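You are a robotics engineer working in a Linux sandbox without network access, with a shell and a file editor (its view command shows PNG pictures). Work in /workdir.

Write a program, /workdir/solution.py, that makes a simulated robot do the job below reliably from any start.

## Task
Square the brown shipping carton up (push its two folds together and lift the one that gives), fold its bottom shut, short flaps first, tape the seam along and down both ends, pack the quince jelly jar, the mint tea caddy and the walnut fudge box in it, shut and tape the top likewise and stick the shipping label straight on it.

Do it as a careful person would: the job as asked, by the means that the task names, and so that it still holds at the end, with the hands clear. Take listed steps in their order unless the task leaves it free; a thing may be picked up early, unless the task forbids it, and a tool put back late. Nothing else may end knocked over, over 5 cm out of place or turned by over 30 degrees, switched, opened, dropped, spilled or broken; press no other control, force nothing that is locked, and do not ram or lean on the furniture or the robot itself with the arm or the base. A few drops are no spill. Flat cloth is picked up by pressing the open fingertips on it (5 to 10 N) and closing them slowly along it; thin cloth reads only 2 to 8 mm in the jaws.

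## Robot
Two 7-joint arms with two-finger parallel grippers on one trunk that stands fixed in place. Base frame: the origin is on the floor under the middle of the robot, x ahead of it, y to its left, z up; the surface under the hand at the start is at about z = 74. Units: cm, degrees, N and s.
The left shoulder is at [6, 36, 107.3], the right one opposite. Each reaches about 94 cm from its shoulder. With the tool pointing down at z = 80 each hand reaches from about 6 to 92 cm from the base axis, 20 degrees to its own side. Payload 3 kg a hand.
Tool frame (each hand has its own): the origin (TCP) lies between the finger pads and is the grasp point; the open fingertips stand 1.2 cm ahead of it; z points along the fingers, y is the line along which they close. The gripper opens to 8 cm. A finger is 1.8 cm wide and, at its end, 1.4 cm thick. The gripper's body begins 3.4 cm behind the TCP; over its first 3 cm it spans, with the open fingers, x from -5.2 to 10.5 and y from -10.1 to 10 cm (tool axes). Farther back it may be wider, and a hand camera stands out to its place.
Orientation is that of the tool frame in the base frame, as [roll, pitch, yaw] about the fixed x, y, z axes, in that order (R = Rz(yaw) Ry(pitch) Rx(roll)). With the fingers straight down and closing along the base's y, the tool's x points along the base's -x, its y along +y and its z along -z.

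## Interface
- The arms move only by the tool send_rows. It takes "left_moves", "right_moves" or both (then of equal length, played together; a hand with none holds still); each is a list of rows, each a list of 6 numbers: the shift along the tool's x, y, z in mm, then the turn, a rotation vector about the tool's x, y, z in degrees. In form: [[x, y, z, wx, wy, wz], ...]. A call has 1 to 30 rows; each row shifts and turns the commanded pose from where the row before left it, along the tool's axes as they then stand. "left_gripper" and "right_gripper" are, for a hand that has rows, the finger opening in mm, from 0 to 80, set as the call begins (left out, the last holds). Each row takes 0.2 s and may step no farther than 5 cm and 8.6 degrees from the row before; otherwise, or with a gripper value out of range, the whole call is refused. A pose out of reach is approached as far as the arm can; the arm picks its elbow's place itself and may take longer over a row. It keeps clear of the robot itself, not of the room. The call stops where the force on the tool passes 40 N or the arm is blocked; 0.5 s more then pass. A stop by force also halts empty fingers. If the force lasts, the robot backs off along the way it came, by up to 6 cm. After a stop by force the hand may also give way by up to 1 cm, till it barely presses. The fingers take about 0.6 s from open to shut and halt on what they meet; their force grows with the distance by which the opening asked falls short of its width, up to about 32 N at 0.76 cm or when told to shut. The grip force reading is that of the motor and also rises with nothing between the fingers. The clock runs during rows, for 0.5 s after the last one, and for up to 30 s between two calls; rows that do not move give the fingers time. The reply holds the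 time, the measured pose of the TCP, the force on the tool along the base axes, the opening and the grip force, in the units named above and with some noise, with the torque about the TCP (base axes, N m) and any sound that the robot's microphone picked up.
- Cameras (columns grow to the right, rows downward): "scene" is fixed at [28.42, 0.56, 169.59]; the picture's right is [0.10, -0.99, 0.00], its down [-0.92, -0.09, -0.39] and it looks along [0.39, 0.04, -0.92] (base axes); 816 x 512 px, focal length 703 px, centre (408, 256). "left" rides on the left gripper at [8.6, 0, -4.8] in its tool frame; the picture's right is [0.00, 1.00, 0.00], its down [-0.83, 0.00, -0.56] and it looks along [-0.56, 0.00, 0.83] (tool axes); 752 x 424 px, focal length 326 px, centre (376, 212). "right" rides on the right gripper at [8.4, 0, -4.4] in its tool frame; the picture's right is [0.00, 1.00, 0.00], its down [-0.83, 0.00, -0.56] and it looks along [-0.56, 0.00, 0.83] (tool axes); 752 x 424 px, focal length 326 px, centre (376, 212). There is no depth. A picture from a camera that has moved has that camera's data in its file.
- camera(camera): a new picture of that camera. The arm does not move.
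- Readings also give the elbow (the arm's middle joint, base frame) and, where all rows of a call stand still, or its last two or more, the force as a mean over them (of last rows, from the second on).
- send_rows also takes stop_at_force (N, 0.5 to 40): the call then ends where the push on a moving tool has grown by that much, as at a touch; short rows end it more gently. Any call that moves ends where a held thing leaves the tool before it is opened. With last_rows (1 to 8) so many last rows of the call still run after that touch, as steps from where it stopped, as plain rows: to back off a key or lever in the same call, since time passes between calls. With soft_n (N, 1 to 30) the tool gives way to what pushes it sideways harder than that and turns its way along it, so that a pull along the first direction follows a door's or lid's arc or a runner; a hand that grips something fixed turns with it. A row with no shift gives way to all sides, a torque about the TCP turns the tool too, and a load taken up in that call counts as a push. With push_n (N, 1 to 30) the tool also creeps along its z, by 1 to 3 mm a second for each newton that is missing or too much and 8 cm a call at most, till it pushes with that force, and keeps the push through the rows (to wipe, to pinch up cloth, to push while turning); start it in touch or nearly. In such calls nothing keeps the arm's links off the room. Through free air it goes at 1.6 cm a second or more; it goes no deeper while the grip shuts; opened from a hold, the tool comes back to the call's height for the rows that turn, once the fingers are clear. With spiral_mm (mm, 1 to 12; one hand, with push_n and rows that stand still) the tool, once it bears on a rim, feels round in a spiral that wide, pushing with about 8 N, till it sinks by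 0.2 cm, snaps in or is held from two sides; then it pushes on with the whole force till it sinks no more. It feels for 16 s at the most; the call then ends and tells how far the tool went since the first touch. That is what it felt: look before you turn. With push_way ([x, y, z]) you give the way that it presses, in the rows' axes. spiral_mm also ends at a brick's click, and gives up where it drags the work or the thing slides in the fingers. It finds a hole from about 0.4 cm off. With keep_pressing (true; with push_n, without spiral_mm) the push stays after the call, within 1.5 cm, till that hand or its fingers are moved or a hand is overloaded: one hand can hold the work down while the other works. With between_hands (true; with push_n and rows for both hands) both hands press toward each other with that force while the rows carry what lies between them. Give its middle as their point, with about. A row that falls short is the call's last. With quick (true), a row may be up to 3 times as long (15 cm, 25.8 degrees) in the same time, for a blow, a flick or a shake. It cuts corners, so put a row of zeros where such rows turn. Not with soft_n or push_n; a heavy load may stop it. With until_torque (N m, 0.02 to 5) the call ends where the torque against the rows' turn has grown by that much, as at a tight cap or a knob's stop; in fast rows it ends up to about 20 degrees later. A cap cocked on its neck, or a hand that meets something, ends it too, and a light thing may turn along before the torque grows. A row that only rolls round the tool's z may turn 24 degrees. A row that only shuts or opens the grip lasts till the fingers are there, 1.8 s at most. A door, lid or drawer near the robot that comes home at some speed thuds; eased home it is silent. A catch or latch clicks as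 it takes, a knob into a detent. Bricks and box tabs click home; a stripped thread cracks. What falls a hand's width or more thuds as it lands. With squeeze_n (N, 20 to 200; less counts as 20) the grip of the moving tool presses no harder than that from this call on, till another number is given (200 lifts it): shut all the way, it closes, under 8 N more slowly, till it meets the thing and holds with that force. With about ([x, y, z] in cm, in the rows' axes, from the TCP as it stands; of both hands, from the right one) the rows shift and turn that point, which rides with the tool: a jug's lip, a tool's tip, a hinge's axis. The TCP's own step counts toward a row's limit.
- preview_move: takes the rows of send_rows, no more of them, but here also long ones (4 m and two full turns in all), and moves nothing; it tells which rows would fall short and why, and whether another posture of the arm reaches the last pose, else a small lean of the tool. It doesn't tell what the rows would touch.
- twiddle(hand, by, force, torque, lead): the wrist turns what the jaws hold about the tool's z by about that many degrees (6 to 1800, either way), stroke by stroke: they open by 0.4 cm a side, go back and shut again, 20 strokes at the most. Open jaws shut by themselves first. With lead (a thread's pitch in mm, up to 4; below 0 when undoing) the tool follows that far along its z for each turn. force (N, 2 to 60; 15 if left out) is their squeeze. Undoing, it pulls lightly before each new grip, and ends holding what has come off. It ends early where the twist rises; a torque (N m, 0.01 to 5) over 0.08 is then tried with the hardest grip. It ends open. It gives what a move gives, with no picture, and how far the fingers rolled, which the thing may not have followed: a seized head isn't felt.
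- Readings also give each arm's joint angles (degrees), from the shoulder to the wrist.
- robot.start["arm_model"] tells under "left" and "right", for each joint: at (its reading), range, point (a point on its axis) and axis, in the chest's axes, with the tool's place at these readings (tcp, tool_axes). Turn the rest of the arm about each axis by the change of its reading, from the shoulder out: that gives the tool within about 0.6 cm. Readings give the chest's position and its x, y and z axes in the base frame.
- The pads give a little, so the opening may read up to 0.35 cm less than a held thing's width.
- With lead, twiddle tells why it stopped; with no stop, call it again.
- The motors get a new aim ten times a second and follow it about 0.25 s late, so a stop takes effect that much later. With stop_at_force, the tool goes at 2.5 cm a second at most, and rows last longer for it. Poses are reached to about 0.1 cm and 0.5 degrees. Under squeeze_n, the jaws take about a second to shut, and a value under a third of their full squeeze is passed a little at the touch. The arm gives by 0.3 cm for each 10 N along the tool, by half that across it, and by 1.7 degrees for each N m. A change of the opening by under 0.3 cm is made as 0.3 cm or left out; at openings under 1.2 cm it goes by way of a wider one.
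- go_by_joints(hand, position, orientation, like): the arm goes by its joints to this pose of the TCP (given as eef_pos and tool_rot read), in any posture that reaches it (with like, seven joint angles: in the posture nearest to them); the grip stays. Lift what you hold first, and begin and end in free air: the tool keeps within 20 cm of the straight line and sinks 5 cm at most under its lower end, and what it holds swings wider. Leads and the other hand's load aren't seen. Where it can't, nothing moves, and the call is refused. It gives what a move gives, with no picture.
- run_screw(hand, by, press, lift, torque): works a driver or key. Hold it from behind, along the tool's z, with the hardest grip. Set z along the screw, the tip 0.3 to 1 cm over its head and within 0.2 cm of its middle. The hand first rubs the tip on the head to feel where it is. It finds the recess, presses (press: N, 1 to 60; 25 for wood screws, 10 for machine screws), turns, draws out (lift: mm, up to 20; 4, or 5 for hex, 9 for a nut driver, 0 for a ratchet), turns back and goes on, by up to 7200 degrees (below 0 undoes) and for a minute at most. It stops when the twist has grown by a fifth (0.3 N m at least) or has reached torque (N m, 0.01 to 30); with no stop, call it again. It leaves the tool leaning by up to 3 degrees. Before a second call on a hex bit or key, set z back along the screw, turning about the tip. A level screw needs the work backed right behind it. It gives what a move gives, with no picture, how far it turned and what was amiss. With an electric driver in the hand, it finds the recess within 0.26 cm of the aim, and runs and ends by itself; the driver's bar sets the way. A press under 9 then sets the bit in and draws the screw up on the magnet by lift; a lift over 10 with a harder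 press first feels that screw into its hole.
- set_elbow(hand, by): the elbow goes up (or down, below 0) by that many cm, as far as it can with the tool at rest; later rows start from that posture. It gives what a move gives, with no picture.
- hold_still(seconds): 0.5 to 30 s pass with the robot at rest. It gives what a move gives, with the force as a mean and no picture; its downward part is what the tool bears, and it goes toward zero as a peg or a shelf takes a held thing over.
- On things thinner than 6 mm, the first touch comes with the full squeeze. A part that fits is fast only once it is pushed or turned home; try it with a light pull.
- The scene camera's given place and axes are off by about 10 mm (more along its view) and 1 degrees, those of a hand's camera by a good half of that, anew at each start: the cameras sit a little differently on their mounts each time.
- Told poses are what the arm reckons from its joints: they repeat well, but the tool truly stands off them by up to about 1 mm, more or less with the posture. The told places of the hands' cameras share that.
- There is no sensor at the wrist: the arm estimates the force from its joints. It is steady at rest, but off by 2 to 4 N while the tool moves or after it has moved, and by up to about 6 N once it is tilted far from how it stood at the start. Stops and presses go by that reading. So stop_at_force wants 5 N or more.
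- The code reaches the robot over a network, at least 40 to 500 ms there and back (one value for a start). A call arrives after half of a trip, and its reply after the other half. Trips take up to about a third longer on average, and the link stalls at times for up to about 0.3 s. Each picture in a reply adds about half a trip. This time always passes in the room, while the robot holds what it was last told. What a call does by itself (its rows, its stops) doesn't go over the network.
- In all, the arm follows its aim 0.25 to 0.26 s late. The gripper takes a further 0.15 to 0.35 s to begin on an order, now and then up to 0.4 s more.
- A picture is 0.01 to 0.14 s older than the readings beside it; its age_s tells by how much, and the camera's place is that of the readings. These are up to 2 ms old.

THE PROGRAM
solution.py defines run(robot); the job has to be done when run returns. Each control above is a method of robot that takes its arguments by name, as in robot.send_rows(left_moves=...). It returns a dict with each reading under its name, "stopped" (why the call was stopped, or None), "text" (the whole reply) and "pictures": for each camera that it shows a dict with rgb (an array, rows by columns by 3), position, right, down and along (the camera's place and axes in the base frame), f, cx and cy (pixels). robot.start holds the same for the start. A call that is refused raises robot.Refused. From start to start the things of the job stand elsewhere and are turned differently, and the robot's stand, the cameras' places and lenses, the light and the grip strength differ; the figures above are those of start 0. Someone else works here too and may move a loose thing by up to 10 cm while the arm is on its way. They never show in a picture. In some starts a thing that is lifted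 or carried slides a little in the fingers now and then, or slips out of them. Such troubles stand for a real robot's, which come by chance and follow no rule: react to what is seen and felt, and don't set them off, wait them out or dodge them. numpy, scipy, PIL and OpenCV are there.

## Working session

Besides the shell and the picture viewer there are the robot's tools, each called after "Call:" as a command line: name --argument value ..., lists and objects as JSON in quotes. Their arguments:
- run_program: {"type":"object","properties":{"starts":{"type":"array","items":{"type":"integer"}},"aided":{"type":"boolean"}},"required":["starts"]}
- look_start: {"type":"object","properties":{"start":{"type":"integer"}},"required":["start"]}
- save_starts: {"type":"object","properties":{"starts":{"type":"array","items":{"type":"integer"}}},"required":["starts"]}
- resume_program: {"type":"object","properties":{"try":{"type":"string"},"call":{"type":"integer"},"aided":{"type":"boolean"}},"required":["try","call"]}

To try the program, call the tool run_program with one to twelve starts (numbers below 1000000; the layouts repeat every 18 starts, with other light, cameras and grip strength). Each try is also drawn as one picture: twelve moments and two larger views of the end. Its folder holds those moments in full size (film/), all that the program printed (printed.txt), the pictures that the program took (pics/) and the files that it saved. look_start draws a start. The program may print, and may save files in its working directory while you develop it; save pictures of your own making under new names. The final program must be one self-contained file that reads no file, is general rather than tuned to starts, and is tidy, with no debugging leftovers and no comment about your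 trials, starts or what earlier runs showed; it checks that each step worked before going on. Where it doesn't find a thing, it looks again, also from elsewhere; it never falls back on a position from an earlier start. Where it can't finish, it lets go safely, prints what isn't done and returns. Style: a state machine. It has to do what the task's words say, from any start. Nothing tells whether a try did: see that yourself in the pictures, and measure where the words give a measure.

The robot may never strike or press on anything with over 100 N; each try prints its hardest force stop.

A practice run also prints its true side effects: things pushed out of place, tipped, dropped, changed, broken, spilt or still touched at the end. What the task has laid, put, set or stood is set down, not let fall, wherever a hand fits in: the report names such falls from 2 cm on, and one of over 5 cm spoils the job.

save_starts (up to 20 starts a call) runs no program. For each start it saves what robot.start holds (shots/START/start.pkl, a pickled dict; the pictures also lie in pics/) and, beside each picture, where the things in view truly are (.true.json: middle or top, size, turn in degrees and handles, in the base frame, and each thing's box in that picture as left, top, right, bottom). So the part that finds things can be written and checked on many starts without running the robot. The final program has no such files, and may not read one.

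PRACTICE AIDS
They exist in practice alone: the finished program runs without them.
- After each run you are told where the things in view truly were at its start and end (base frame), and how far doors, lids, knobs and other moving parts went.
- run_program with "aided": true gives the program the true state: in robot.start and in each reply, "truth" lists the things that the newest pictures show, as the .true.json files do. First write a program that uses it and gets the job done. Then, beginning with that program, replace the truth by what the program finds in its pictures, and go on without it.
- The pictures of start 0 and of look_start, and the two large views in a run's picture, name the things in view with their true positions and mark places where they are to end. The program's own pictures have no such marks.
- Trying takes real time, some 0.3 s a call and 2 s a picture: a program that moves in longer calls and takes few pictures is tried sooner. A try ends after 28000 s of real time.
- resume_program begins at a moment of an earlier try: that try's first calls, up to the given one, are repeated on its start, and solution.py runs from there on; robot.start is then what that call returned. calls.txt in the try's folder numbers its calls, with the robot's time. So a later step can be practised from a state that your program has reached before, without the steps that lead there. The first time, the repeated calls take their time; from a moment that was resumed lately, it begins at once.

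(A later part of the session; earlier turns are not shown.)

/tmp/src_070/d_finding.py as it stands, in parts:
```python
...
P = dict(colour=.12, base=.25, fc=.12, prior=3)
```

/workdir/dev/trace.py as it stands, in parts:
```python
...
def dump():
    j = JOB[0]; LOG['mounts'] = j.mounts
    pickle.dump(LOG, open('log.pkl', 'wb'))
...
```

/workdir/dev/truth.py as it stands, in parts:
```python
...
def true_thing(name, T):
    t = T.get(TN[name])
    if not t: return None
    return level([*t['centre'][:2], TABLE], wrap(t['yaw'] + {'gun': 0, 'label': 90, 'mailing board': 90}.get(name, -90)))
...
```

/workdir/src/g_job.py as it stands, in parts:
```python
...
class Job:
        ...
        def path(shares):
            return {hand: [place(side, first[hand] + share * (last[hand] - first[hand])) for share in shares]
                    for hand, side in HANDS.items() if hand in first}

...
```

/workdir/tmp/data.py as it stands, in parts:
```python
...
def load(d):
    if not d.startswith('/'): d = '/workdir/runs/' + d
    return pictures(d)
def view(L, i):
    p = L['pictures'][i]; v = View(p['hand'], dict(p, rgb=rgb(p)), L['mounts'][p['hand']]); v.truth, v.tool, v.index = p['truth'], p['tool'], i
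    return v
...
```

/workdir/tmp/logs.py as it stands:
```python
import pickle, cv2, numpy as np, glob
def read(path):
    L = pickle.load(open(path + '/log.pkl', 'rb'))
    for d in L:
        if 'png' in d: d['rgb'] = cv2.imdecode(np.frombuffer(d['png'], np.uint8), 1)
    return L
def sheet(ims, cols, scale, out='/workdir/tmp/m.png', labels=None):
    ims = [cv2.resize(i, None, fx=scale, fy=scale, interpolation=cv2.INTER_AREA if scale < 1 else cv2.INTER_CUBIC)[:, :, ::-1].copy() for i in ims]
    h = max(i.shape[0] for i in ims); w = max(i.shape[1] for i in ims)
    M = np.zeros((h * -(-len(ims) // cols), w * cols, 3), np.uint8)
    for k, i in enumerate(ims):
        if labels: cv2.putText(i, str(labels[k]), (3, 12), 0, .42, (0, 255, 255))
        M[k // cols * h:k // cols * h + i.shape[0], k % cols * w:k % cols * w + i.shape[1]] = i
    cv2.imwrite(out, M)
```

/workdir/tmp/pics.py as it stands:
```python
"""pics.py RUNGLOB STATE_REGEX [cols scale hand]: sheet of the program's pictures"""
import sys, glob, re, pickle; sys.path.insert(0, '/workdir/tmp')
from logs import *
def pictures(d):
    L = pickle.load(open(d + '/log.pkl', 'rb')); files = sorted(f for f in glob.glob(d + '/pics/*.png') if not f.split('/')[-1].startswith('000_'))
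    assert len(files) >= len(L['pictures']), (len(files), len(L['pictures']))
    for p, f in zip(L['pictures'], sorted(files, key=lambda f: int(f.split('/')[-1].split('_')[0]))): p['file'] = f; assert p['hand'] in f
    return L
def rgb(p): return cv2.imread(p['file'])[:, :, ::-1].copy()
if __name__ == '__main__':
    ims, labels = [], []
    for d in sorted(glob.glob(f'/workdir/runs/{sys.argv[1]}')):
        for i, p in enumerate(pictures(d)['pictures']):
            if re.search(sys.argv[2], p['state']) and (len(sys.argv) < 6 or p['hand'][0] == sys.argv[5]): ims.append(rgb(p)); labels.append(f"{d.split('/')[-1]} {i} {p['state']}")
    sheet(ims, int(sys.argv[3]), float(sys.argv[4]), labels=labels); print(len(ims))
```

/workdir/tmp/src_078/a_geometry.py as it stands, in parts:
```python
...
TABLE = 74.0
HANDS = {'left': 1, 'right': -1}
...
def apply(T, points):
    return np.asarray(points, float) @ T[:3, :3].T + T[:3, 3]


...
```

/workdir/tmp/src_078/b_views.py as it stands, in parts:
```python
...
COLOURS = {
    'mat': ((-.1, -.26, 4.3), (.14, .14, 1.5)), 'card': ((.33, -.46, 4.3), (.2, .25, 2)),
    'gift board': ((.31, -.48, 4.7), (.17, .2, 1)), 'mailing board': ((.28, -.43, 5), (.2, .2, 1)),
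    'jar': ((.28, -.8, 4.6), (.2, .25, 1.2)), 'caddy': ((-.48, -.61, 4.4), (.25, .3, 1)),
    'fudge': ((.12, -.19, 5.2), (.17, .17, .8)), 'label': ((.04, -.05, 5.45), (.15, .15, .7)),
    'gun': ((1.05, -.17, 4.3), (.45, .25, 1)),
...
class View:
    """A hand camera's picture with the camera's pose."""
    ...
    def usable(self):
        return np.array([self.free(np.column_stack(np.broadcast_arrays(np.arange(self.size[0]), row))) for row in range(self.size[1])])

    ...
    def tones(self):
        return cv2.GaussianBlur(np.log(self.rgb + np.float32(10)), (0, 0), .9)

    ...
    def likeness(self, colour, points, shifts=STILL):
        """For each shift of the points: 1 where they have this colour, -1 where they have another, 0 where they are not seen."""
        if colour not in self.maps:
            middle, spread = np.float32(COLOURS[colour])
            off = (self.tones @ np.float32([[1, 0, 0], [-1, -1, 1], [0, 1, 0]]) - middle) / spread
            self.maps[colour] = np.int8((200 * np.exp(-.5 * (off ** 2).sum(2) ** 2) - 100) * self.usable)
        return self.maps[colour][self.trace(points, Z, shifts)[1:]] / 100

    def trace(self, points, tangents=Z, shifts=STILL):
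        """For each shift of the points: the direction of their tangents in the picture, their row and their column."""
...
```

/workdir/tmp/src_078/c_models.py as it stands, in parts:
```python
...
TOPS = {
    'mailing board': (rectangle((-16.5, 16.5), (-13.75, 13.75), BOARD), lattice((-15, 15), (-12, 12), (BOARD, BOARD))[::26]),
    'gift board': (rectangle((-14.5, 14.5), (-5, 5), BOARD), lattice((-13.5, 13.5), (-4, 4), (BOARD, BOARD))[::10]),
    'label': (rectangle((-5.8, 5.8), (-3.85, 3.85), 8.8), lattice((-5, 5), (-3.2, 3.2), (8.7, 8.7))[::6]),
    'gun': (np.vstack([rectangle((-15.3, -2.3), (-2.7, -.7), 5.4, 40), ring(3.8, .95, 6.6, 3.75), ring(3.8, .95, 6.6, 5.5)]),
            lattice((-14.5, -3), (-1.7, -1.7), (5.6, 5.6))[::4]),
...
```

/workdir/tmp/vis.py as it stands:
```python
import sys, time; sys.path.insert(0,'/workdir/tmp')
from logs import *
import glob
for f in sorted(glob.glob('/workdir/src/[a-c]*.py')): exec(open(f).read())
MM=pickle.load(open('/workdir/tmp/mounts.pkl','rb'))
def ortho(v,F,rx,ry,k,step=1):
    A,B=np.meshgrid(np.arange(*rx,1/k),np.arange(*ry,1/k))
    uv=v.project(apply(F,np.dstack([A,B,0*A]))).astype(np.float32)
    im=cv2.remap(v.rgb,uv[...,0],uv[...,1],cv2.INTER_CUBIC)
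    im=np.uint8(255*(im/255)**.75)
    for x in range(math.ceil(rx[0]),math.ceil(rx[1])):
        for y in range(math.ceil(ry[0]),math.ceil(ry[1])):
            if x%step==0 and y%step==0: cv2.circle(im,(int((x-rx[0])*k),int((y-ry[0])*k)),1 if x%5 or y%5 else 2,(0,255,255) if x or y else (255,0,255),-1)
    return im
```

View /workdir/tmp/m.png

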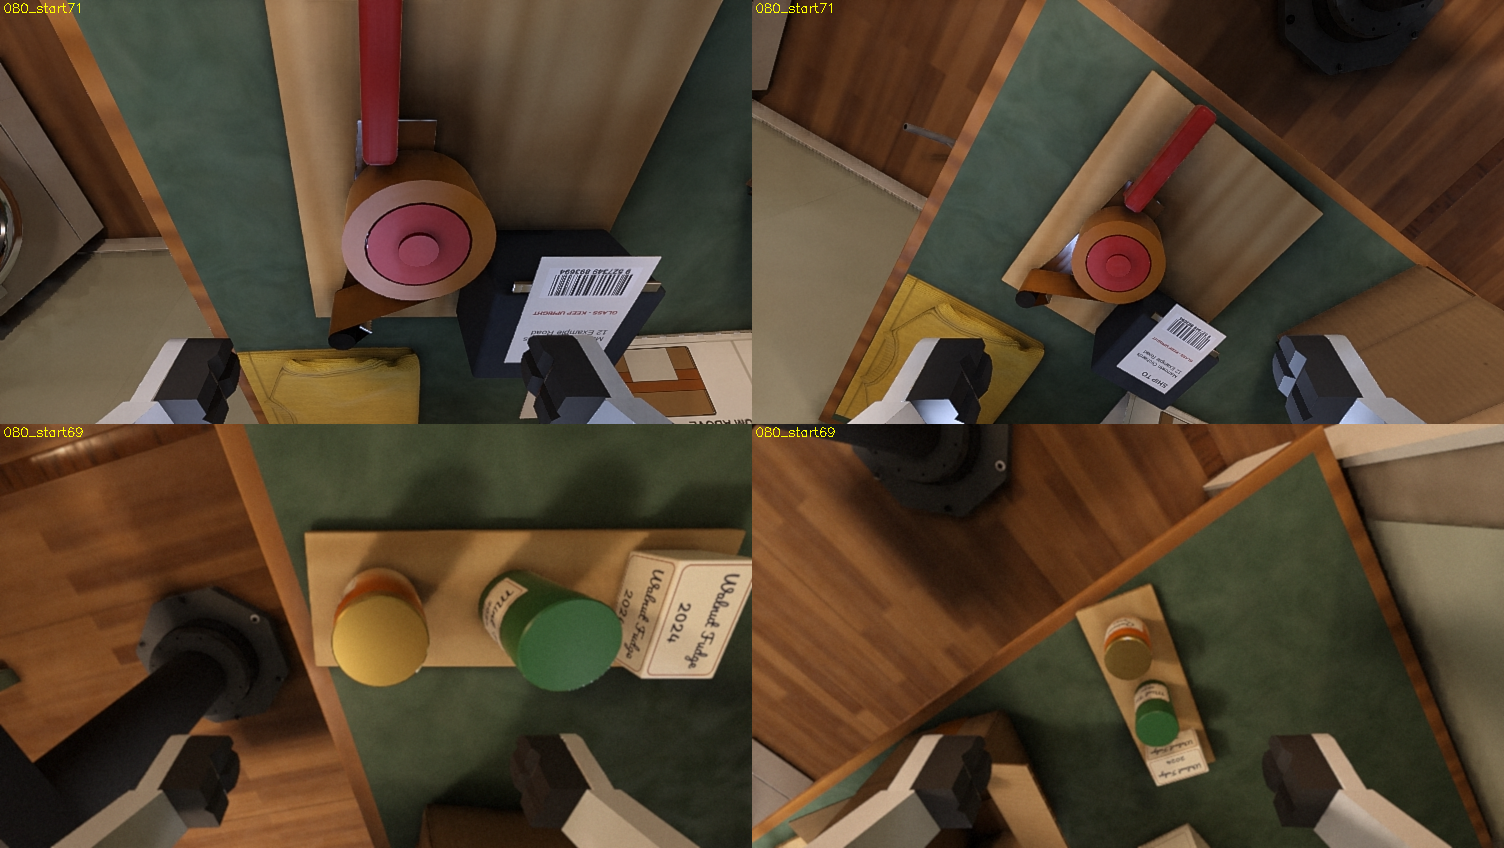

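```bash
cd /workdir && export OMP_NUM_THREADS=1 && nproc && cat tmp/data.py && cat > tmp/c2.py <<'E'
import sys; sys.path.insert(0,'/workdir/tmp')
from vis import *
from pics import pictures, rgb
exec(open('/workdir/src/d_finding.py').read())
import multiprocessing as mp
def one(d):
    try: L=pictures(d)
    except Exception as e: return []
    if 'finds' not in L: return []
    out=[]; last={}
    for f in L['finds']:
        k=f['kind']
        if k not in TOPS: continue
        T=f['out'] if f['out'] is not None else (last.get(k) if f['state']=='take_gun' else None)
        if T is None: continue
        T=np.array(T); last[k]=T
        for i in f['views']:
            p=L['pictures'][i]; v=View(p['hand'],dict(p,rgb=rgb(p)),L['mounts'][p['hand']])
            s=v.trace(apply(T,TOPS[k][1]))[1:]; u=v.usable[s]
            if u.mean()<.4: continue
            t=v.tones[s][u]; c=np.median(t@np.float32([[1,0,0],[-1,-1,1],[0,1,0]]),0)
            out.append((d.split('/')[-1],k,f['state'],p['hand'],*c))
    return out
ds={}
for d in sorted(glob.glob('/workdir/runs/0[4-9]*')):
    try:
        L=pickle.load(open(d+'/log.pkl','rb'))
        if len(L.get('finds',[]))>len(ds.get(d.split('start')[-1],(0,[]))[1]) and L['finds'][0]['state']=='survey': ds[d.split('start')[-1]]=(d,L['finds'])
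    except Exception: pass
ds=[v[0] for v in ds.values()]; print(len(ds)); pickle.dump(ds,open('/workdir/tmp/ds.pkl','wb'))
with mp.Pool(4) as P: R=sum(P.map(one,ds),[])
pickle.dump(R,open('/workdir/tmp/col.pkl','wb'))
for k in TOPS:
    for st in sorted({r[2] for r in R if r[1]==k}):
        a=np.array([r[4:] for r in R if r[1]==k and r[2]==st])
        print(k,st,len(a),COLOURS[k]); print('   ',*[np.round(np.percentile(a[:,i],[0,2,50,98,100]),2) for i in range(3)])
E
time python3 tmp/c2.py
```

```text
1
import sys, time, glob, os; sys.path.insert(0, '/workdir/tmp')
from pics import *
for f in sorted(glob.glob('/workdir/src/[a-f]*.py')): exec(compile(open(f).read(), f, 'exec'))
exec(open('/workdir/dev/truth.py').read())
RUNS = sorted(glob.glob('/workdir/runs/067_start*') + glob.glob('/workdir/runs/069_start*'))
def load(d):
    if not d.startswith('/'): d = '/workdir/runs/' + d
    return pictures(d)
def view(L, i):
    p = L['pictures'][i]; v = View(p['hand'], dict(p, rgb=rgb(p)), L['mounts'][p['hand']]); v.truth, v.tool, v.index = p['truth'], p['tool'], i
    return v
def carton_of(d):
    if d is None: return None
    c = Carton([0, 0], 0, True); vars(c).update(copy.deepcopy(d)); return c
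def overlay(v, model, colour=(0, 255, 255), im=None):
    im = np.uint8(255 * (v.rgb / 255) ** .7) if im is None else im
    F = model.frames(); parts, pts, tan = model.edges(F, v.T[:3, 3])
    for u in np.int32(np.round(v.project(in_base(F, parts, pts)))):
        if 0 <= u[0] < 752 and 0 <= u[1] < 424: im[u[1], u[0]] = colour
    return im
def edge_image(v):
    im = np.uint8(255 * (v.rgb / 255) ** .7); im[v.gaps.min(0) == 0] = (255, 255, 255); return im
51
mailing board survey 346 ((0.28, -0.43, 5), (0.2, 0.2, 1))
    [0.03 0.07 0.23 0.33 0.35] [-0.52 -0.49 -0.37 -0.1  -0.06] [3.31 3.75 4.76 5.3  5.43]
gift board survey 358 ((0.31, -0.48, 4.7), (0.17, 0.2, 1))
    [0.13 0.17 0.27 0.36 0.43] [-0.67 -0.62 -0.51 -0.44 -0.4 ] [4.14 4.22 4.57 4.88 4.98]
label check_label 66 ((0.04, -0.05, 5.45), (0.15, 0.15, 0.7))
    [-0.02 -0.01  0.04  0.11  0.18] [-0.13 -0.12 -0.06  0.    0.  ] [4.92 4.97 5.38 5.58 5.58]
label smooth_label 68 ((0.04, -0.05, 5.45), (0.15, 0.15, 0.7))
    [-0.02 -0.01  0.05  0.1   0.17] [-0.13 -0.11 -0.06 -0.    0.  ] [4.93 4.98 5.42 5.58 5.58]
label survey 345 ((0.04, -0.05, 5.45), (0.15, 0.15, 0.7))
    [-0.03 -0.01  0.02  0.1   0.11] [-0.12 -0.11 -0.04  0.02  0.11] [5.04 5.18 5.5  5.58 5.58]
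label take_label 50 ((0.04, -0.05, 5.45), (0.15, 0.15, 0.7))
    [-0.01 -0.01  0.02  0.11  0.11] [-0.12 -0.11 -0.04  0.01  0.02] [5.11 5.15 5.49 5.58 5.58]
gun survey 195 ((1.05, -0.17, 4.3), (0.45, 0.25, 1))
    [0.09 0.41 1.12 1.32 1.34] [-0.32 -0.3  -0.19 -0.02  0.16] [3.65 3.75 4.29 5.17 5.49]
gun take_gun 295 ((1.05, -0.17, 4.3), (0.45, 0.25, 1))
    [0.69 0.77 1.07 1.22 1.27] [-0.22 -0.21  0.02  0.12  0.12] [3.43 3.48 3.76 4.81 4.89]
jar check_gift 34 ((0.28, -0.8, 4.6), (0.2, 0.25, 1.2))
    [0.25 0.26 0.33 0.39 0.39] [-0.93 -0.91 -0.82 -0.71 -0.67] [4.25 4.27 4.63 4.93 4.95]
jar pick_gift 58 ((0.28, -0.8, 4.6), (0.2, 0.25, 1.2))
    [0.24 0.24 0.32 0.39 0.4 ] [-0.89 -0.88 -0.78 -0.71 -0.7 ] [4.2  4.28 4.7  4.98 5.02]
jar survey 304 ((0.28, -0.8, 4.6), (0.2, 0.25, 1.2))
    [0.06 0.18 0.3  0.4  0.43] [-0.96 -0.94 -0.81 -0.61 -0.41] [3.78 3.95 4.34 5.02 5.51]
caddy check_gift 34 ((-0.48, -0.61, 4.4), (0.25, 0.3, 1))
    [-0.51 -0.49 -0.42 -0.29 -0.25] [-0.7  -0.68 -0.59 -0.45 -0.42] [3.69 3.79 4.14 4.59 4.59]
caddy pick_gift 55 ((-0.48, -0.61, 4.4), (0.25, 0.3, 1))
    [-0.55 -0.55 -0.5  -0.39 -0.37] [-0.69 -0.69 -0.63 -0.55 -0.51] [4.2  4.23 4.4  4.67 4.73]
caddy survey 350 ((-0.48, -0.61, 4.4), (0.25, 0.3, 1))
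    [-0.58 -0.55 -0.46 -0.29 -0.15] [-0.71 -0.7  -0.62 -0.44 -0.27] [4.06 4.13 4.42 4.75 4.99]
fudge check_gift 34 ((0.12, -0.19, 5.2), (0.17, 0.17, 0.8))
    [0.08 0.08 0.13 0.2  0.2 ] [-0.25 -0.24 -0.19 -0.12 -0.12] [4.43 4.55 4.93 5.23 5.23]
fudge pick_gift 53 ((0.12, -0.19, 5.2), (0.17, 0.17, 0.8))
    [0.06 0.07 0.12 0.17 0.19] [-0.31 -0.25 -0.2  -0.13 -0.13] [5.04 5.06 5.27 5.47 5.5 ]
fudge survey 331 ((0.12, -0.19, 5.2), (0.17, 0.17, 0.8))
    [0.03 0.06 0.12 0.19 0.25] [-0.33 -0.28 -0.2  -0.13 -0.07] [4.83 4.92 5.23 5.47 5.55]
real	1m2.976s
user	2m1.459s
sys	0m2.041s
```

Call:
save_starts --starts '[1000,1001,1002,1003,1004,1005,1006,1007,1008,1009,1010,1011,1012,1013,1014,1015,1016,1017,1018,1019]'

```text
shots/1000: start.pkl, pics/000_scene.true.json, pics/000_right.true.json, pics/000_left.true.json
shots/1001: start.pkl, pics/000_scene.true.json, pics/000_right.true.json, pics/000_left.true.json
shots/1002: start.pkl, pics/000_scene.true.json, pics/000_right.true.json, pics/000_left.true.json
shots/1003: start.pkl, pics/000_scene.true.json, pics/000_right.true.json, pics/000_left.true.json
shots/1004: start.pkl, pics/000_scene.true.json, pics/000_right.true.json, pics/000_left.true.json
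shots/1005: start.pkl, pics/000_scene.true.json, pics/000_right.true.json, pics/000_left.true.json
shots/1006: start.pkl, pics/000_scene.true.json, pics/000_right.true.json, pics/000_left.true.json
shots/1007: start.pkl, pics/000_scene.true.json, pics/000_right.true.json, pics/000_left.true.json
shots/1008: start.pkl, pics/000_scene.true.json, pics/000_right.true.json, pics/000_left.true.json
shots/1009: start.pkl, pics/000_scene.true.json, pics/000_right.true.json, pics/000_left.true.json
shots/1010: start.pkl, pics/000_scene.true.json, pics/000_right.true.json, pics/000_left.true.json
shots/1011: start.pkl, pics/000_scene.true.json, pics/000_right.true.json, pics/000_left.true.json
shots/1012: start.pkl, pics/000_scene.true.json, pics/000_right.true.json, pics/000_left.true.json
shots/1013: start.pkl, pics/000_scene.true.json, pics/000_right.true.json, pics/000_left.true.json
shots/1014: start.pkl, pics/000_scene.true.json, pics/000_right.true.json, pics/000_left.true.json
shots/1015: start.pkl, pics/000_scene.true.json, pics/000_right.true.json, pics/000_left.true.json
shots/1016: start.pkl, pics/000_scene.true.json, pics/000_right.true.json, pics/000_left.true.json
shots/1017: start.pkl, pics/000_scene.true.json, pics/000_right.true.json, pics/000_left.true.json
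shots/1018: start.pkl, pics/000_scene.true.json, pics/000_right.true.json, pics/000_left.true.json
shots/1019: start.pkl, pics/000_scene.true.json, pics/000_right.true.json, pics/000_left.true.json
```

```bash
cd /workdir && ls shots | tr '\n' ' '; ls -R shots/0 | head -20; cat dev/truth.py | head -60; grep -n -B3 -A6 "SETBACK" runs/080_start67/trace.txt runs/080_start76/trace.txt runs/080_start68/trace.txt | cut -c24-250
```

```text
0 1 10 1000 1001 1002 1003 1004 1005 1006 1007 1008 1009 1010 1011 1012 1013 1014 1015 1016 1017 1018 1019 11 12 13 14 15 16 17 2 3 4 5 6 7 8 9 shots/0:
pics
start.pkl

shots/0/pics:
000_left.json
000_left.png
000_left.true.json
000_right.json
000_right.png
000_right.true.json
000_scene.json
000_scene.png
000_scene.true.json


# ---- dev: truth -> models
CN = 'brown shipping carton'
TN = {'jar': 'quince jelly jar', 'caddy': 'mint tea caddy', 'fudge': 'walnut fudge box', 'gun': 'red tape gun', 'label': 'shipping label',
      'mailing board': 'mailing board', 'gift board': 'gift board'}
def merged(views):
    return {t['name']: t for v in views for t in v.truth or []}
def true_thing(name, T):
    t = T.get(TN[name])
    if not t: return None
    return level([*t['centre'][:2], TABLE], wrap(t['yaw'] + {'gun': 0, 'label': 90, 'mailing board': 90}.get(name, -90)))
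def true_K(T):
    g = lambda n: T.get((CN + ' ' + n).strip())
    al = [180 - g(n)['now'] if n[0] == 'b' else g(n)['now'] for n in ('left wall', 'right wall', 'back wall') if g(n)]
    al = float(np.mean(al)) if al else 90.
    d = np.array([-cos(al), sin(al), 0]); n = np.array([sin(al), cos(al), 0])
    W = {'front': -7.5 * d - .175 * Y, 'back': 7.5 * d + .175 * Y, 'left': 11 * X + .175 * n, 'right': -11 * X - .175 * n}
    P, Q, F = [], [], {}
    for w, p in W.items():
        t = g('' if w == 'front' else w + ' wall')
        if t: P.append(p); Q.append(t['centre'])
        for e, s in (('top', 1), ('bottom', -1)):
            t = g(f'{w} {e} flap')
            if t: P.append(p + Z * s * (5.1 if w in ('front', 'back') else 4.7)); Q.append(t['pivot']); F[w, s] = t['now']
    if len(P) < 3: return None
    P, Q = np.array(P), np.array(Q, float)
    R = Rotation.align_vectors(Q - Q.mean(0), P - P.mean(0))[0].as_matrix()
    return pose(Q.mean(0) - R @ P.mean(0), R), al, F
def true_carton(T, guess):
    k = true_K(T)
    if k is None: return None
    K, al, F = k; best = None
    for sx, sy in itertools.product((1, -1), repeat=2):
        sz = sx * sy; R = K[:3, :3] * [sx, sy, sz]; skew = al if sx * sy < 0 else 180 - al
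        for lying in (False, True):
            M = R @ turn(Z, skew - 90) @ turn(Y, 90) if lying else R
            if M[2, 2] < cos(9): continue
            c = guess.changed(place=K[:2, 3].copy(), yaw=yaw_of(M), lying=lying, skew=skew)
            for e, s in enumerate((sz, -sz)):
                for i, w in enumerate((('left', 'right')[sx < 0], ('back', 'front')[sy < 0], ('right', 'left')[sx < 0], ('front', 'back')[sy < 0])):
                    if (w, s) in F: c.flaps[e, i] = F[w, s]
            c.top_first = sz > 0; c.height = K[2, 3]
            cost = abs(wrap(c.yaw - guess.yaw))
            if best is None or cost < best[0]: best = cost, c
def true_roller(T, tool):
    g = T.get(TN['gun'])
    if not g: return None
    c, h = local(tool, g['centre']), local(tool, g['handles'][0])
    return ROLLER + [c[0] + 3.1, 0, c[2] + (c[2] - h[2]) * 14.6 / 9.4]
def show(c):
    if c is None: return 'None'
    return '%s %.1f,%.1f y%.1f s%.0f %s/%s' % ('LY' if c.lying else 'ST', *c.place, c.yaw, c.skew, *(','.join('%.0f' % a for a in f) for f in c.flaps))
txt-68- #65 163s bend:1151  L 65.9,11.4,105.3 F-2,-0,1 w7.97/0 q11,16,7,102,20,59,2 e32 R 61.5,-26.2,105.3 F0,0,0 w7.99/0 q8,2,-4,121,24,56,-2 e-35 
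txt-69- #66 165s bend:1152  L 65.9,11.5,96.3 F0,0,1 w7.97/0 q11,22,8,107,22,49,-3 e31 R 61.5,-26.2,96.3 F-1,-1,2 w7.99/0 q8,9,-2,125,29,45,-8 e-34 
txt-70- #67 172s bend:1153  L 65.7,4.5,91.9 F-2,2,3 w7.97/0 q14,29,12,104,25,42,-0 e29 R 62.5,-19.1,91.9 F2,-3,8 w7.99/0 q10,17,4,123,37,36,-10 e-33 STOP stopped in row 30 (right hand): the force on the tool passed its limit at
txt:71:!! SETBACK fold_short_flaps stopped in row 30 (right hand): the force on the tool passed its limit at 40 N (the readings are from after the stop); the commanded pose is now the measured one
txt-72-== recover 0 after call 67
txt-73- #68 173s recover:1492  L 65.7,4.5,91.9 F-2,2,3 w7.97/0 q14,29,11,104,24,42,-0 e29 R 62.5,-19.1,91.9 F0,-3,8 w7.99/0 q10,17,4,123,36,36,-10 e-32 
txt-74- #69 175s recover:1499  L 65.7,4.4,91.9 F-3,2,3 w7.97/0 q14,29,11,104,24,42,-0 e29 
txt-75- #70 178s recover:1502  L 65.6,4.9,109.7 F-2,1,-1 w7.97/0 q13,17,10,95,21,62,8 e31 
txt-76- #71 180s recover:1499  R 62.5,-19.0,91.8 F1,-2,7 w7.99/0 q10,17,3,123,36,36,-10 e-32 
txt-77- #72 183s recover:1502  R 62.5,-19.6,109.7 F1,-1,-1 w7.99/0 q10,2,1,115,26,57,4 e-34 

txt-31- #29 68s square:1040  L 46.9,23.7,75.3 F-0,2,1 w1.40/0 q16,24,0,148,0,9,107 e30 R 47.2,-16.3,75.4 F0,0,-1 w1.38/0 q25,26,1,143,-1,12,-64 e-27 
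txt-32- #30 70s square:1042  L 46.9,23.1,75.4 F-0,2,0 w1.40/0 q20,24,-2,148,6,9,104 e29 R 47.2,-15.7,75.4 F-0,0,-1 w1.38/0 q25,26,1,142,-1,12,-64 e-27 STOP stopped in row 6 (right hand): the force on the tool changed by as much
txt-33- #31 73s square:1046  L 47.0,23.0,75.3 F-0,3,0 w1.40/0 q27,24,-7,147,14,10,99 e28 R 47.2,-15.7,75.3 F-1,-3,0 w1.38/0 q26,26,-0,142,-1,12,-62 e-27 STOP stopped in row 8 (right hand): the force on the tool passed its limit
txt:34:!! SETBACK square stopped in row 8 (right hand): the force on the tool passed its limit at 40 N (the readings are from after the stop); the commanded pose is now the measured one
txt-35-== recover 0 after call 31
txt-36- #32 75s recover:1492  L 47.0,23.0,75.3 F0,2,0 w1.40/0 q27,24,-6,147,14,10,99 e28 R 47.2,-15.7,75.3 F-1,-3,-1 w1.38/0 q26,26,-0,142,-1,12,-62 e-27 
txt-37- #33 77s recover:1499  L 47.0,23.0,75.3 F0,2,-1 w3.00/0 q27,24,-6,147,14,10,99 e28 
txt-38- #34 83s recover:1502  L 46.9,22.9,110.0 F-0,2,1 w3.00/0 q33,-22,-14,137,-6,66,114 e40 
txt-39- #35 85s recover:1499  R 47.2,-15.7,75.3 F-0,-1,0 w2.97/0 q26,26,0,142,-1,12,-62 e-27 
txt-40- #36 91s recover:1502  R 47.3,-15.8,109.9 F-0,-1,-1 w2.97/0 q24,-16,2,132,0,64,-64 e-36 

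txt-225- #211 608s pick_gift:1397  L 54.6,29.9,81.3 F-0,-1,0 w6.99/0 q11,20,-2,135,-21,30,-53 e33 
txt-226- #212 611s pick_gift:1399  L 54.6,29.9,81.3 F-0,-1,0 w5.32/19 q11,20,-2,136,-22,30,-53 e33 
txt-227- #213 613s pick_gift:1402  L 54.5,29.9,88.4 F-1,2,1 w4.35/0 q10,10,-1,136,-18,39,-56 e34 STOP stopped in row 4 (left hand): the held thing left the tool; the commanded pose is now the measured one
txt:228:!! SETBACK pick_gift stopped in row 4 (left hand): the held thing left the tool; the commanded pose is now the measured one
txt-229-== recover 0 after call 213
txt-230- #214 615s recover:1492  L 54.6,29.9,88.5 F-1,1,0 w0.30/0 q10,10,-1,136,-18,39,-56 e34 R 51.0,-11.1,109.0 F-0,-1,-0 w7.99/0 q31,-8,-3,126,2,59,-33 e-34 
txt-231- #215 618s recover:1499  L 54.6,29.9,88.5 F-1,1,0 w3.00/0 q10,10,-1,136,-18,39,-56 e34 
txt-232- #216 622s recover:1502  L 54.6,29.6,110.0 F-1,2,0 w3.00/0 q11,-9,1,124,-12,70,-65 e35 
txt-233- #217 624s recover:1499  R 51.0,-11.1,109.0 F0,-1,-1 w7.99/0 q31,-8,-3,126,2,59,-33 e-34 
txt-234- #218 625s recover:1502  R 51.0,-11.3,110.4 F0,0,-2 w7.99/0 q31,-9,-3,125,2,61,-33 e-35 

txt-235- #221 571s pick_gift:1396  L 69.1,19.6,86.5 F-0,-0,-1 w7.00/0 q31,34,-18,104,14,44,6 e26 
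txt-236- #222 573s pick_gift:1397  L 69.1,19.6,82.0 F-1,-0,-1 w6.70/0 q31,39,-17,103,17,40,4 e25 
txt-237- #223 578s pick_gift:1399  L 69.1,19.6,82.0 F-1,-0,-1 w0.00/2 q31,39,-17,103,17,40,4 e25 
txt:238:!! SETBACK pick_gift the fingers missed the caddy
txt-239-== recover 0 after call 223
txt-240- #224 579s recover:1492  L 69.1,19.6,82.0 F-1,0,-1 w0.00/2 q31,39,-17,103,17,40,4 e25 R 52.0,-34.0,112.9 F-2,1,1 w8.00/0 q21,-18,-16,129,-5,69,7 e-39 
txt-241- #225 582s recover:1499  L 69.1,19.6,82.0 F-1,0,-1 w3.00/0 q31,39,-17,103,17,40,4 e25 
txt-242- #226 586s recover:1502  L 69.3,19.7,110.0 F-1,-0,-1 w3.00/0 q32,19,-21,91,7,72,10 e29 
txt-243- #227 588s recover:1499  R 52.0,-34.0,112.9 F-1,-0,1 w8.00/0 q21,-18,-16,129,-5,69,7 e-39 
txt-244- #228 589s recover:1502  R 52.0,-34.0,114.4 F-2,1,0 w8.00/0 q21,-18,-16,127,-5,71,7 e-39 
```

Call:
save_starts --starts '[1020,1021,1022,1023,1024,1025,1026,1027,1028,1029,1030,1031,1032,1033,1034,1035,1036,1037,1038,1039]'

```text
shots/1020: start.pkl, pics/000_scene.true.json, pics/000_right.true.json, pics/000_left.true.json
shots/1021: start.pkl, pics/000_scene.true.json, pics/000_right.true.json, pics/000_left.true.json
shots/1022: start.pkl, pics/000_scene.true.json, pics/000_right.true.json, pics/000_left.true.json
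shots/1023: start.pkl, pics/000_scene.true.json, pics/000_right.true.json, pics/000_left.true.json
shots/1024: start.pkl, pics/000_scene.true.json, pics/000_right.true.json, pics/000_left.true.json
shots/1025: start.pkl, pics/000_scene.true.json, pics/000_right.true.json, pics/000_left.true.json
shots/1026: start.pkl, pics/000_scene.true.json, pics/000_right.true.json, pics/000_left.true.json
shots/1027: start.pkl, pics/000_scene.true.json, pics/000_right.true.json, pics/000_left.true.json
shots/1028: start.pkl, pics/000_scene.true.json, pics/000_right.true.json, pics/000_left.true.json
shots/1029: start.pkl, pics/000_scene.true.json, pics/000_right.true.json, pics/000_left.true.json
shots/1030: start.pkl, pics/000_scene.true.json, pics/000_right.true.json, pics/000_left.true.json
shots/1031: start.pkl, pics/000_scene.true.json, pics/000_right.true.json, pics/000_left.true.json
shots/1032: start.pkl, pics/000_scene.true.json, pics/000_right.true.json, pics/000_left.true.json
shots/1033: start.pkl, pics/000_scene.true.json, pics/000_right.true.json, pics/000_left.true.json
shots/1034: start.pkl, pics/000_scene.true.json, pics/000_right.true.json, pics/000_left.true.json
shots/1035: start.pkl, pics/000_scene.true.json, pics/000_right.true.json, pics/000_left.true.json
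shots/1036: start.pkl, pics/000_scene.true.json, pics/000_right.true.json, pics/000_left.true.json
shots/1037: start.pkl, pics/000_scene.true.json, pics/000_right.true.json, pics/000_left.true.json
shots/1038: start.pkl, pics/000_scene.true.json, pics/000_right.true.json, pics/000_left.true.json
shots/1039: start.pkl, pics/000_scene.true.json, pics/000_right.true.json, pics/000_left.true.json
```

Call:
save_starts --starts '[1040,1041,1042,1043,1044,1045,1046,1047,1048,1049,1050,1051,1052,1053,1054,1055,1056,1057,1058,1059]'

```text
shots/1040: start.pkl, pics/000_scene.true.json, pics/000_right.true.json, pics/000_left.true.json
shots/1041: start.pkl, pics/000_scene.true.json, pics/000_right.true.json, pics/000_left.true.json
shots/1042: start.pkl, pics/000_scene.true.json, pics/000_right.true.json, pics/000_left.true.json
shots/1043: start.pkl, pics/000_scene.true.json, pics/000_right.true.json, pics/000_left.true.json
shots/1044: start.pkl, pics/000_scene.true.json, pics/000_right.true.json, pics/000_left.true.json
shots/1045: start.pkl, pics/000_scene.true.json, pics/000_right.true.json, pics/000_left.true.json
shots/1046: start.pkl, pics/000_scene.true.json, pics/000_right.true.json, pics/000_left.true.json
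shots/1047: start.pkl, pics/000_scene.true.json, pics/000_right.true.json, pics/000_left.true.json
shots/1048: start.pkl, pics/000_scene.true.json, pics/000_right.true.json, pics/000_left.true.json
shots/1049: start.pkl, pics/000_scene.true.json, pics/000_right.true.json, pics/000_left.true.json
shots/1050: start.pkl, pics/000_scene.true.json, pics/000_right.true.json, pics/000_left.true.json
shots/1051: start.pkl, pics/000_scene.true.json, pics/000_right.true.json, pics/000_left.true.json
shots/1052: start.pkl, pics/000_scene.true.json, pics/000_right.true.json, pics/000_left.true.json
shots/1053: start.pkl, pics/000_scene.true.json, pics/000_right.true.json, pics/000_left.true.json
shots/1054: start.pkl, pics/000_scene.true.json, pics/000_right.true.json, pics/000_left.true.json
shots/1055: start.pkl, pics/000_scene.true.json, pics/000_right.true.json, pics/000_left.true.json
shots/1056: start.pkl, pics/000_scene.true.json, pics/000_right.true.json, pics/000_left.true.json
shots/1057: start.pkl, pics/000_scene.true.json, pics/000_right.true.json, pics/000_left.true.json
shots/1058: start.pkl, pics/000_scene.true.json, pics/000_right.true.json, pics/000_left.true.json
shots/1059: start.pkl, pics/000_scene.true.json, pics/000_right.true.json, pics/000_left.true.json
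```

Call:
save_starts --starts '[1060,1061,1062,1063,1064,1065,1066,1067,1068,1069,1070,1071,1072,1073,1074,1075,1076,1077,1078,1079]'

```text
shots/1060: start.pkl, pics/000_scene.true.json, pics/000_right.true.json, pics/000_left.true.json
shots/1061: start.pkl, pics/000_scene.true.json, pics/000_right.true.json, pics/000_left.true.json
shots/1062: start.pkl, pics/000_scene.true.json, pics/000_right.true.json, pics/000_left.true.json
shots/1063: start.pkl, pics/000_scene.true.json, pics/000_right.true.json, pics/000_left.true.json
shots/1064: start.pkl, pics/000_scene.true.json, pics/000_right.true.json, pics/000_left.true.json
shots/1065: start.pkl, pics/000_scene.true.json, pics/000_right.true.json, pics/000_left.true.json
shots/1066: start.pkl, pics/000_scene.true.json, pics/000_right.true.json, pics/000_left.true.json
shots/1067: start.pkl, pics/000_scene.true.json, pics/000_right.true.json, pics/000_left.true.json
shots/1068: start.pkl, pics/000_scene.true.json, pics/000_right.true.json, pics/000_left.true.json
shots/1069: start.pkl, pics/000_scene.true.json, pics/000_right.true.json, pics/000_left.true.json
shots/1070: start.pkl, pics/000_scene.true.json, pics/000_right.true.json, pics/000_left.true.json
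shots/1071: start.pkl, pics/000_scene.true.json, pics/000_right.true.json, pics/000_left.true.json
shots/1072: start.pkl, pics/000_scene.true.json, pics/000_right.true.json, pics/000_left.true.json
shots/1073: start.pkl, pics/000_scene.true.json, pics/000_right.true.json, pics/000_left.true.json
shots/1074: start.pkl, pics/000_scene.true.json, pics/000_right.true.json, pics/000_left.true.json
shots/1075: start.pkl, pics/000_scene.true.json, pics/000_right.true.json, pics/000_left.true.json
shots/1076: start.pkl, pics/000_scene.true.json, pics/000_right.true.json, pics/000_left.true.json
shots/1077: start.pkl, pics/000_scene.true.json, pics/000_right.true.json, pics/000_left.true.json
shots/1078: start.pkl, pics/000_scene.true.json, pics/000_right.true.json, pics/000_left.true.json
shots/1079: start.pkl, pics/000_scene.true.json, pics/000_right.true.json, pics/000_left.true.json
```

Call:
save_starts --starts '[1080,1081,1082,1083,1084,1085,1086,1087,1088,1089,1090,1091,1092,1093,1094,1095,1096,1097,1098,1099]'

```text
shots/1080: start.pkl, pics/000_scene.true.json, pics/000_right.true.json, pics/000_left.true.json
shots/1081: start.pkl, pics/000_scene.true.json, pics/000_right.true.json, pics/000_left.true.json
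shots/1082: start.pkl, pics/000_scene.true.json, pics/000_right.true.json, pics/000_left.true.json
shots/1083: start.pkl, pics/000_scene.true.json, pics/000_right.true.json, pics/000_left.true.json
shots/1084: start.pkl, pics/000_scene.true.json, pics/000_right.true.json, pics/000_left.true.json
shots/1085: start.pkl, pics/000_scene.true.json, pics/000_right.true.json, pics/000_left.true.json
shots/1086: start.pkl, pics/000_scene.true.json, pics/000_right.true.json, pics/000_left.true.json
shots/1087: start.pkl, pics/000_scene.true.json, pics/000_right.true.json, pics/000_left.true.json
shots/1088: start.pkl, pics/000_scene.true.json, pics/000_right.true.json, pics/000_left.true.json
shots/1089: start.pkl, pics/000_scene.true.json, pics/000_right.true.json, pics/000_left.true.json
shots/1090: start.pkl, pics/000_scene.true.json, pics/000_right.true.json, pics/000_left.true.json
shots/1091: start.pkl, pics/000_scene.true.json, pics/000_right.true.json, pics/000_left.true.json
shots/1092: start.pkl, pics/000_scene.true.json, pics/000_right.true.json, pics/000_left.true.json
shots/1093: start.pkl, pics/000_scene.true.json, pics/000_right.true.json, pics/000_left.true.json
shots/1094: start.pkl, pics/000_scene.true.json, pics/000_right.true.json, pics/000_left.true.json
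shots/1095: start.pkl, pics/000_scene.true.json, pics/000_right.true.json, pics/000_left.true.json
shots/1096: start.pkl, pics/000_scene.true.json, pics/000_right.true.json, pics/000_left.true.json
shots/1097: start.pkl, pics/000_scene.true.json, pics/000_right.true.json, pics/000_left.true.json
shots/1098: start.pkl, pics/000_scene.true.json, pics/000_right.true.json, pics/000_left.true.json
shots/1099: start.pkl, pics/000_scene.true.json, pics/000_right.true.json, pics/000_left.true.json
```

```bash
cd /workdir && export OMP_NUM_THREADS=1 && cat > tmp/c3.py <<'E'
import sys, json; sys.path.insert(0,'/workdir/tmp')
from vis import *
exec(open('/workdir/src/d_finding.py').read()); exec(open('/workdir/dev/truth.py').read())
R=[]; ims=[]
for s in range(1000,1100):
    S=pickle.load(open(f'/workdir/shots/{s}/start.pkl','rb'))
    for hand in HANDS:
        v=View(hand,S['pictures'][hand]); tr=json.load(open(f'/workdir/shots/{s}/pics/000_{hand}.true.json'))
        if isinstance(tr,dict): tr=tr.get('things',tr)
        M={t['name']:t for t in tr}
        ims.append((v.rgb.mean(),(v.tones[...,2]-v.tones[...,0]).mean(),s,hand))
        for k in TOPS:
            T=true_thing(k,M)
            if T is None: continue
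            sp=v.trace(apply(T,TOPS[k][1]))[1:]; u=v.usable[sp]
            if u.mean()<.5: continue
            c=np.median(v.tones[sp][u]@np.float32([[1,0,0],[-1,-1,1],[0,1,0]]),0)
            R.append((s,k,'start',hand,*c))
pickle.dump(R,open('/workdir/tmp/col2.pkl','wb')); pickle.dump(ims,open('/workdir/tmp/ims2.pkl','wb'))
for k in TOPS:
    a=np.array([r[4:] for r in R if r[1]==k])
    if len(a): print(k,len(a),COLOURS[k]); print('   ',*[np.round(np.percentile(a[:,i],[0,2,50,98,100]),2) for i in range(3)])
print([(round(a),s,h) for a,b,s,h in sorted(ims)[:6]+sorted(ims)[-6:]])
print([(round(float(b),2),s,h) for a,b,s,h in sorted(ims,key=lambda x:x[1])[:6]+sorted(ims,key=lambda x:x[1])[-6:]])
E
python3 tmp/c3.py
```

```text
mailing board 76 ((0.28, -0.43, 5), (0.2, 0.2, 1))
    [0.13 0.13 0.22 0.32 0.37] [-0.5  -0.48 -0.37 -0.27 -0.26] [4.14 4.35 4.88 5.27 5.36]
gift board 151 ((0.31, -0.48, 4.7), (0.17, 0.2, 1))
    [0.03 0.14 0.23 0.35 0.37] [-0.67 -0.61 -0.5  -0.41 -0.34] [3.98 4.23 4.59 4.9  5.07]
label 66 ((0.04, -0.05, 5.45), (0.15, 0.15, 0.7))
    [-0.07 -0.03  0.01  0.1   0.15] [-0.14 -0.11 -0.03  0.01  0.01] [4.23 4.95 5.49 5.58 5.58]
gun 50 ((1.05, -0.17, 4.3), (0.45, 0.25, 1))
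    [0.07 0.09 1.11 1.33 1.39] [-0.44 -0.41 -0.2  -0.07 -0.04] [3.32 3.42 4.32 5.48 5.5 ]
jar 106 ((0.28, -0.8, 4.6), (0.2, 0.25, 1.2))
    [-0.06  0.    0.27  0.37  0.39] [-0.95 -0.92 -0.77 -0.4  -0.21] [3.82 3.92 4.41 5.14 5.56]
caddy 122 ((-0.48, -0.61, 4.4), (0.25, 0.3, 1))
    [-0.66 -0.56 -0.46 -0.09  0.06] [-0.71 -0.69 -0.61 -0.33 -0.2 ] [3.96 4.05 4.48 4.84 5.07]
fudge 156 ((0.12, -0.19, 5.2), (0.17, 0.17, 0.8))
    [-0.07  0.01  0.11  0.17  0.25] [-0.36 -0.34 -0.21 -0.12 -0.1 ] [4.19 4.31 5.15 5.48 5.54]
[(52, 1010, 'left'), (56, 1042, 'right'), (57, 1045, 'left'), (58, 1079, 'left'), (58, 1000, 'left'), (60, 1047, 'left'), (115, 1001, 'right'), (117, 1057, 'left'), (120, 1049, 'right'), (125, 1048, 'right'), (126, 1007, 'right'), (134, 1057, 'right')]
[(-0.81, 1006, 'left'), (-0.8, 1013, 'left'), (-0.8, 1063, 'left'), (-0.78, 1046, 'right'), (-0.74, 1030, 'right'), (-0.73, 1061, 'left'), (-0.34, 1073, 'left'), (-0.34, 1069, 'left'), (-0.33, 1021, 'left'), (-0.31, 1044, 'left'), (-0.28, 1051, 'left'), (-0.21, 1023, 'left')]
```

```bash
cd /workdir && export OMP_NUM_THREADS=1 && cat > tmp/c4.py <<'E'
import sys; sys.path.insert(0,'/workdir/tmp')
from data import *
import multiprocessing as mp
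def one(d):
    L=load(d); V=[view(L,i) for i in L['finds'][0]['views']]
    xs = np.arange(30, 75, .25)
    rows = np.array([(x, y, TABLE) for x in xs for y in range(-20, 21, 2)])
    mat = sum(view.likeness('mat', rows) for view in V).reshape(len(xs), -1).mean(1)
    rise = np.convolve(mat, np.repeat([1, -1], 10), 'valid'); e=xs[rise.argmax() + 10]
    far=np.abs(np.arange(len(rise))-rise.argmax())>20
    cs={}
    for v in V:
        s=v.trace(np.array([(e+1.5,y,TABLE) for y in range(-20,21)]))[1:]; u=v.usable[s]
        if u.sum()>10: cs.setdefault(v.hand,[]).append(np.median(v.tones[s][u]@np.float32([[1,0,0],[-1,-1,1],[0,1,0]]),0))
    return '%s e%.1f rise %.0f next %.0f '%(d[-11:],e,rise.max(),rise[far].max())+' '.join(str(np.round(np.mean(c,0),2)) for c in cs.values())
with mp.Pool(3) as P: R=P.map(one,pickle.load(open('/workdir/tmp/ds.pkl','rb')))
R.sort(key=lambda s:float(s.split()[3])); print(*R[:14],*R[-3:],sep='\n')
E
python3 tmp/c4.py; cat runs/07[89]*/trace.txt runs/080*/trace.txt | grep -o "> [a-z ]* .*sh0\.[0-9]*" | awk '{k=$2; n=split($0,a,"sh"); print k, a[n]}' | sort | awk '{if($1!=p){if(p)print s; s=$1":";c=0} if(c<8){s=s" "$2}; c++; p=$1} END{print s}'; grep -h "matches\|calib" runs/080*/trace.txt | head -3
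```

```text
080_start71 e56.5 rise 86 next 2 [-0.12 -0.25  4.5 ] [-0.13 -0.16  4.37]
078_start64 e46.5 rise 88 next 3 [-0.12 -0.24  4.62] [ 0.01 -0.34  4.48]
072_start37 e51.2 rise 91 next 2 [-0.14 -0.2   4.41] [-0.2  -0.19  4.15]
069_start35 e56.2 rise 92 next 2 [-0.07 -0.31  4.71] [-0.08 -0.34  4.64]
078_start53 e56.2 rise 94 next 2 [-0.12 -0.23  4.9 ] [-0.13 -0.28  4.71]
080_start73 e51.2 rise 98 next 2 [-0.11 -0.18  4.37] [-0.13 -0.2   4.11]
069_start21 e46.2 rise 100 next 2 [-0.06 -0.21  4.35] [-0.13 -0.22  4.23]
072_start40 e46.2 rise 100 next 2 [-0.09 -0.23  4.45] [-0.16 -0.22  4.28]
078_start55 e51.2 rise 100 next 2 [-0.13 -0.23  4.23] [-0.19 -0.22  3.95]
078_start56 e51.2 rise 101 next 1 [-0.11 -0.24  4.48] [-0.13 -0.32  4.36]
080_start68 e51.2 rise 101 next 2 [-0.15 -0.2   4.46] [-0.15 -0.23  4.24]
080_start72 e46.2 rise 102 next 3 [-0.08 -0.27  4.66] [-0.12 -0.28  4.48]
/067_start0 e46.5 rise 103 next 3 [-0.03 -0.27  4.58] [-0.08 -0.29  4.46]
072_start43 e46.5 rise 105 next -1 [-0.02 -0.29  4.34] [-0.1  -0.29  4.33]
080_start66 e46.5 rise 116 next 3 [-0.1  -0.25  4.36] [-0.13 -0.29  4.02]
080_start76 e46.5 rise 116 next 2 [-0.09 -0.25  4.24] [-0.1  -0.28  4.23]
072_start52 e56.5 rise 118 next 3 [-0.06 -0.29  4.56] [-0.12 -0.28  4.61]
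caddy: 0.77 0.78 0.83 0.83 0.84 0.87 0.87 0.87
carton: 0.64 0.65 0.65 0.67 0.67 0.67 0.67 0.67
fudge: 0.79 0.79 0.82 0.83 0.84 0.84 0.85 0.86
gift: 0.74 0.76 0.78 0.79 0.80 0.80 0.81 0.81
gun: 0.84 0.85 0.85 0.86 0.86 0.87 0.87 0.88
jar: 0.69 0.72 0.75 0.78 0.78 0.81 0.81 0.82
label: 0.85 0.87 0.88 0.91 0.91 0.92 0.92 0.92
mailing: 0.65 0.69 0.69 0.69 0.70 0.70 0.70 0.71
```

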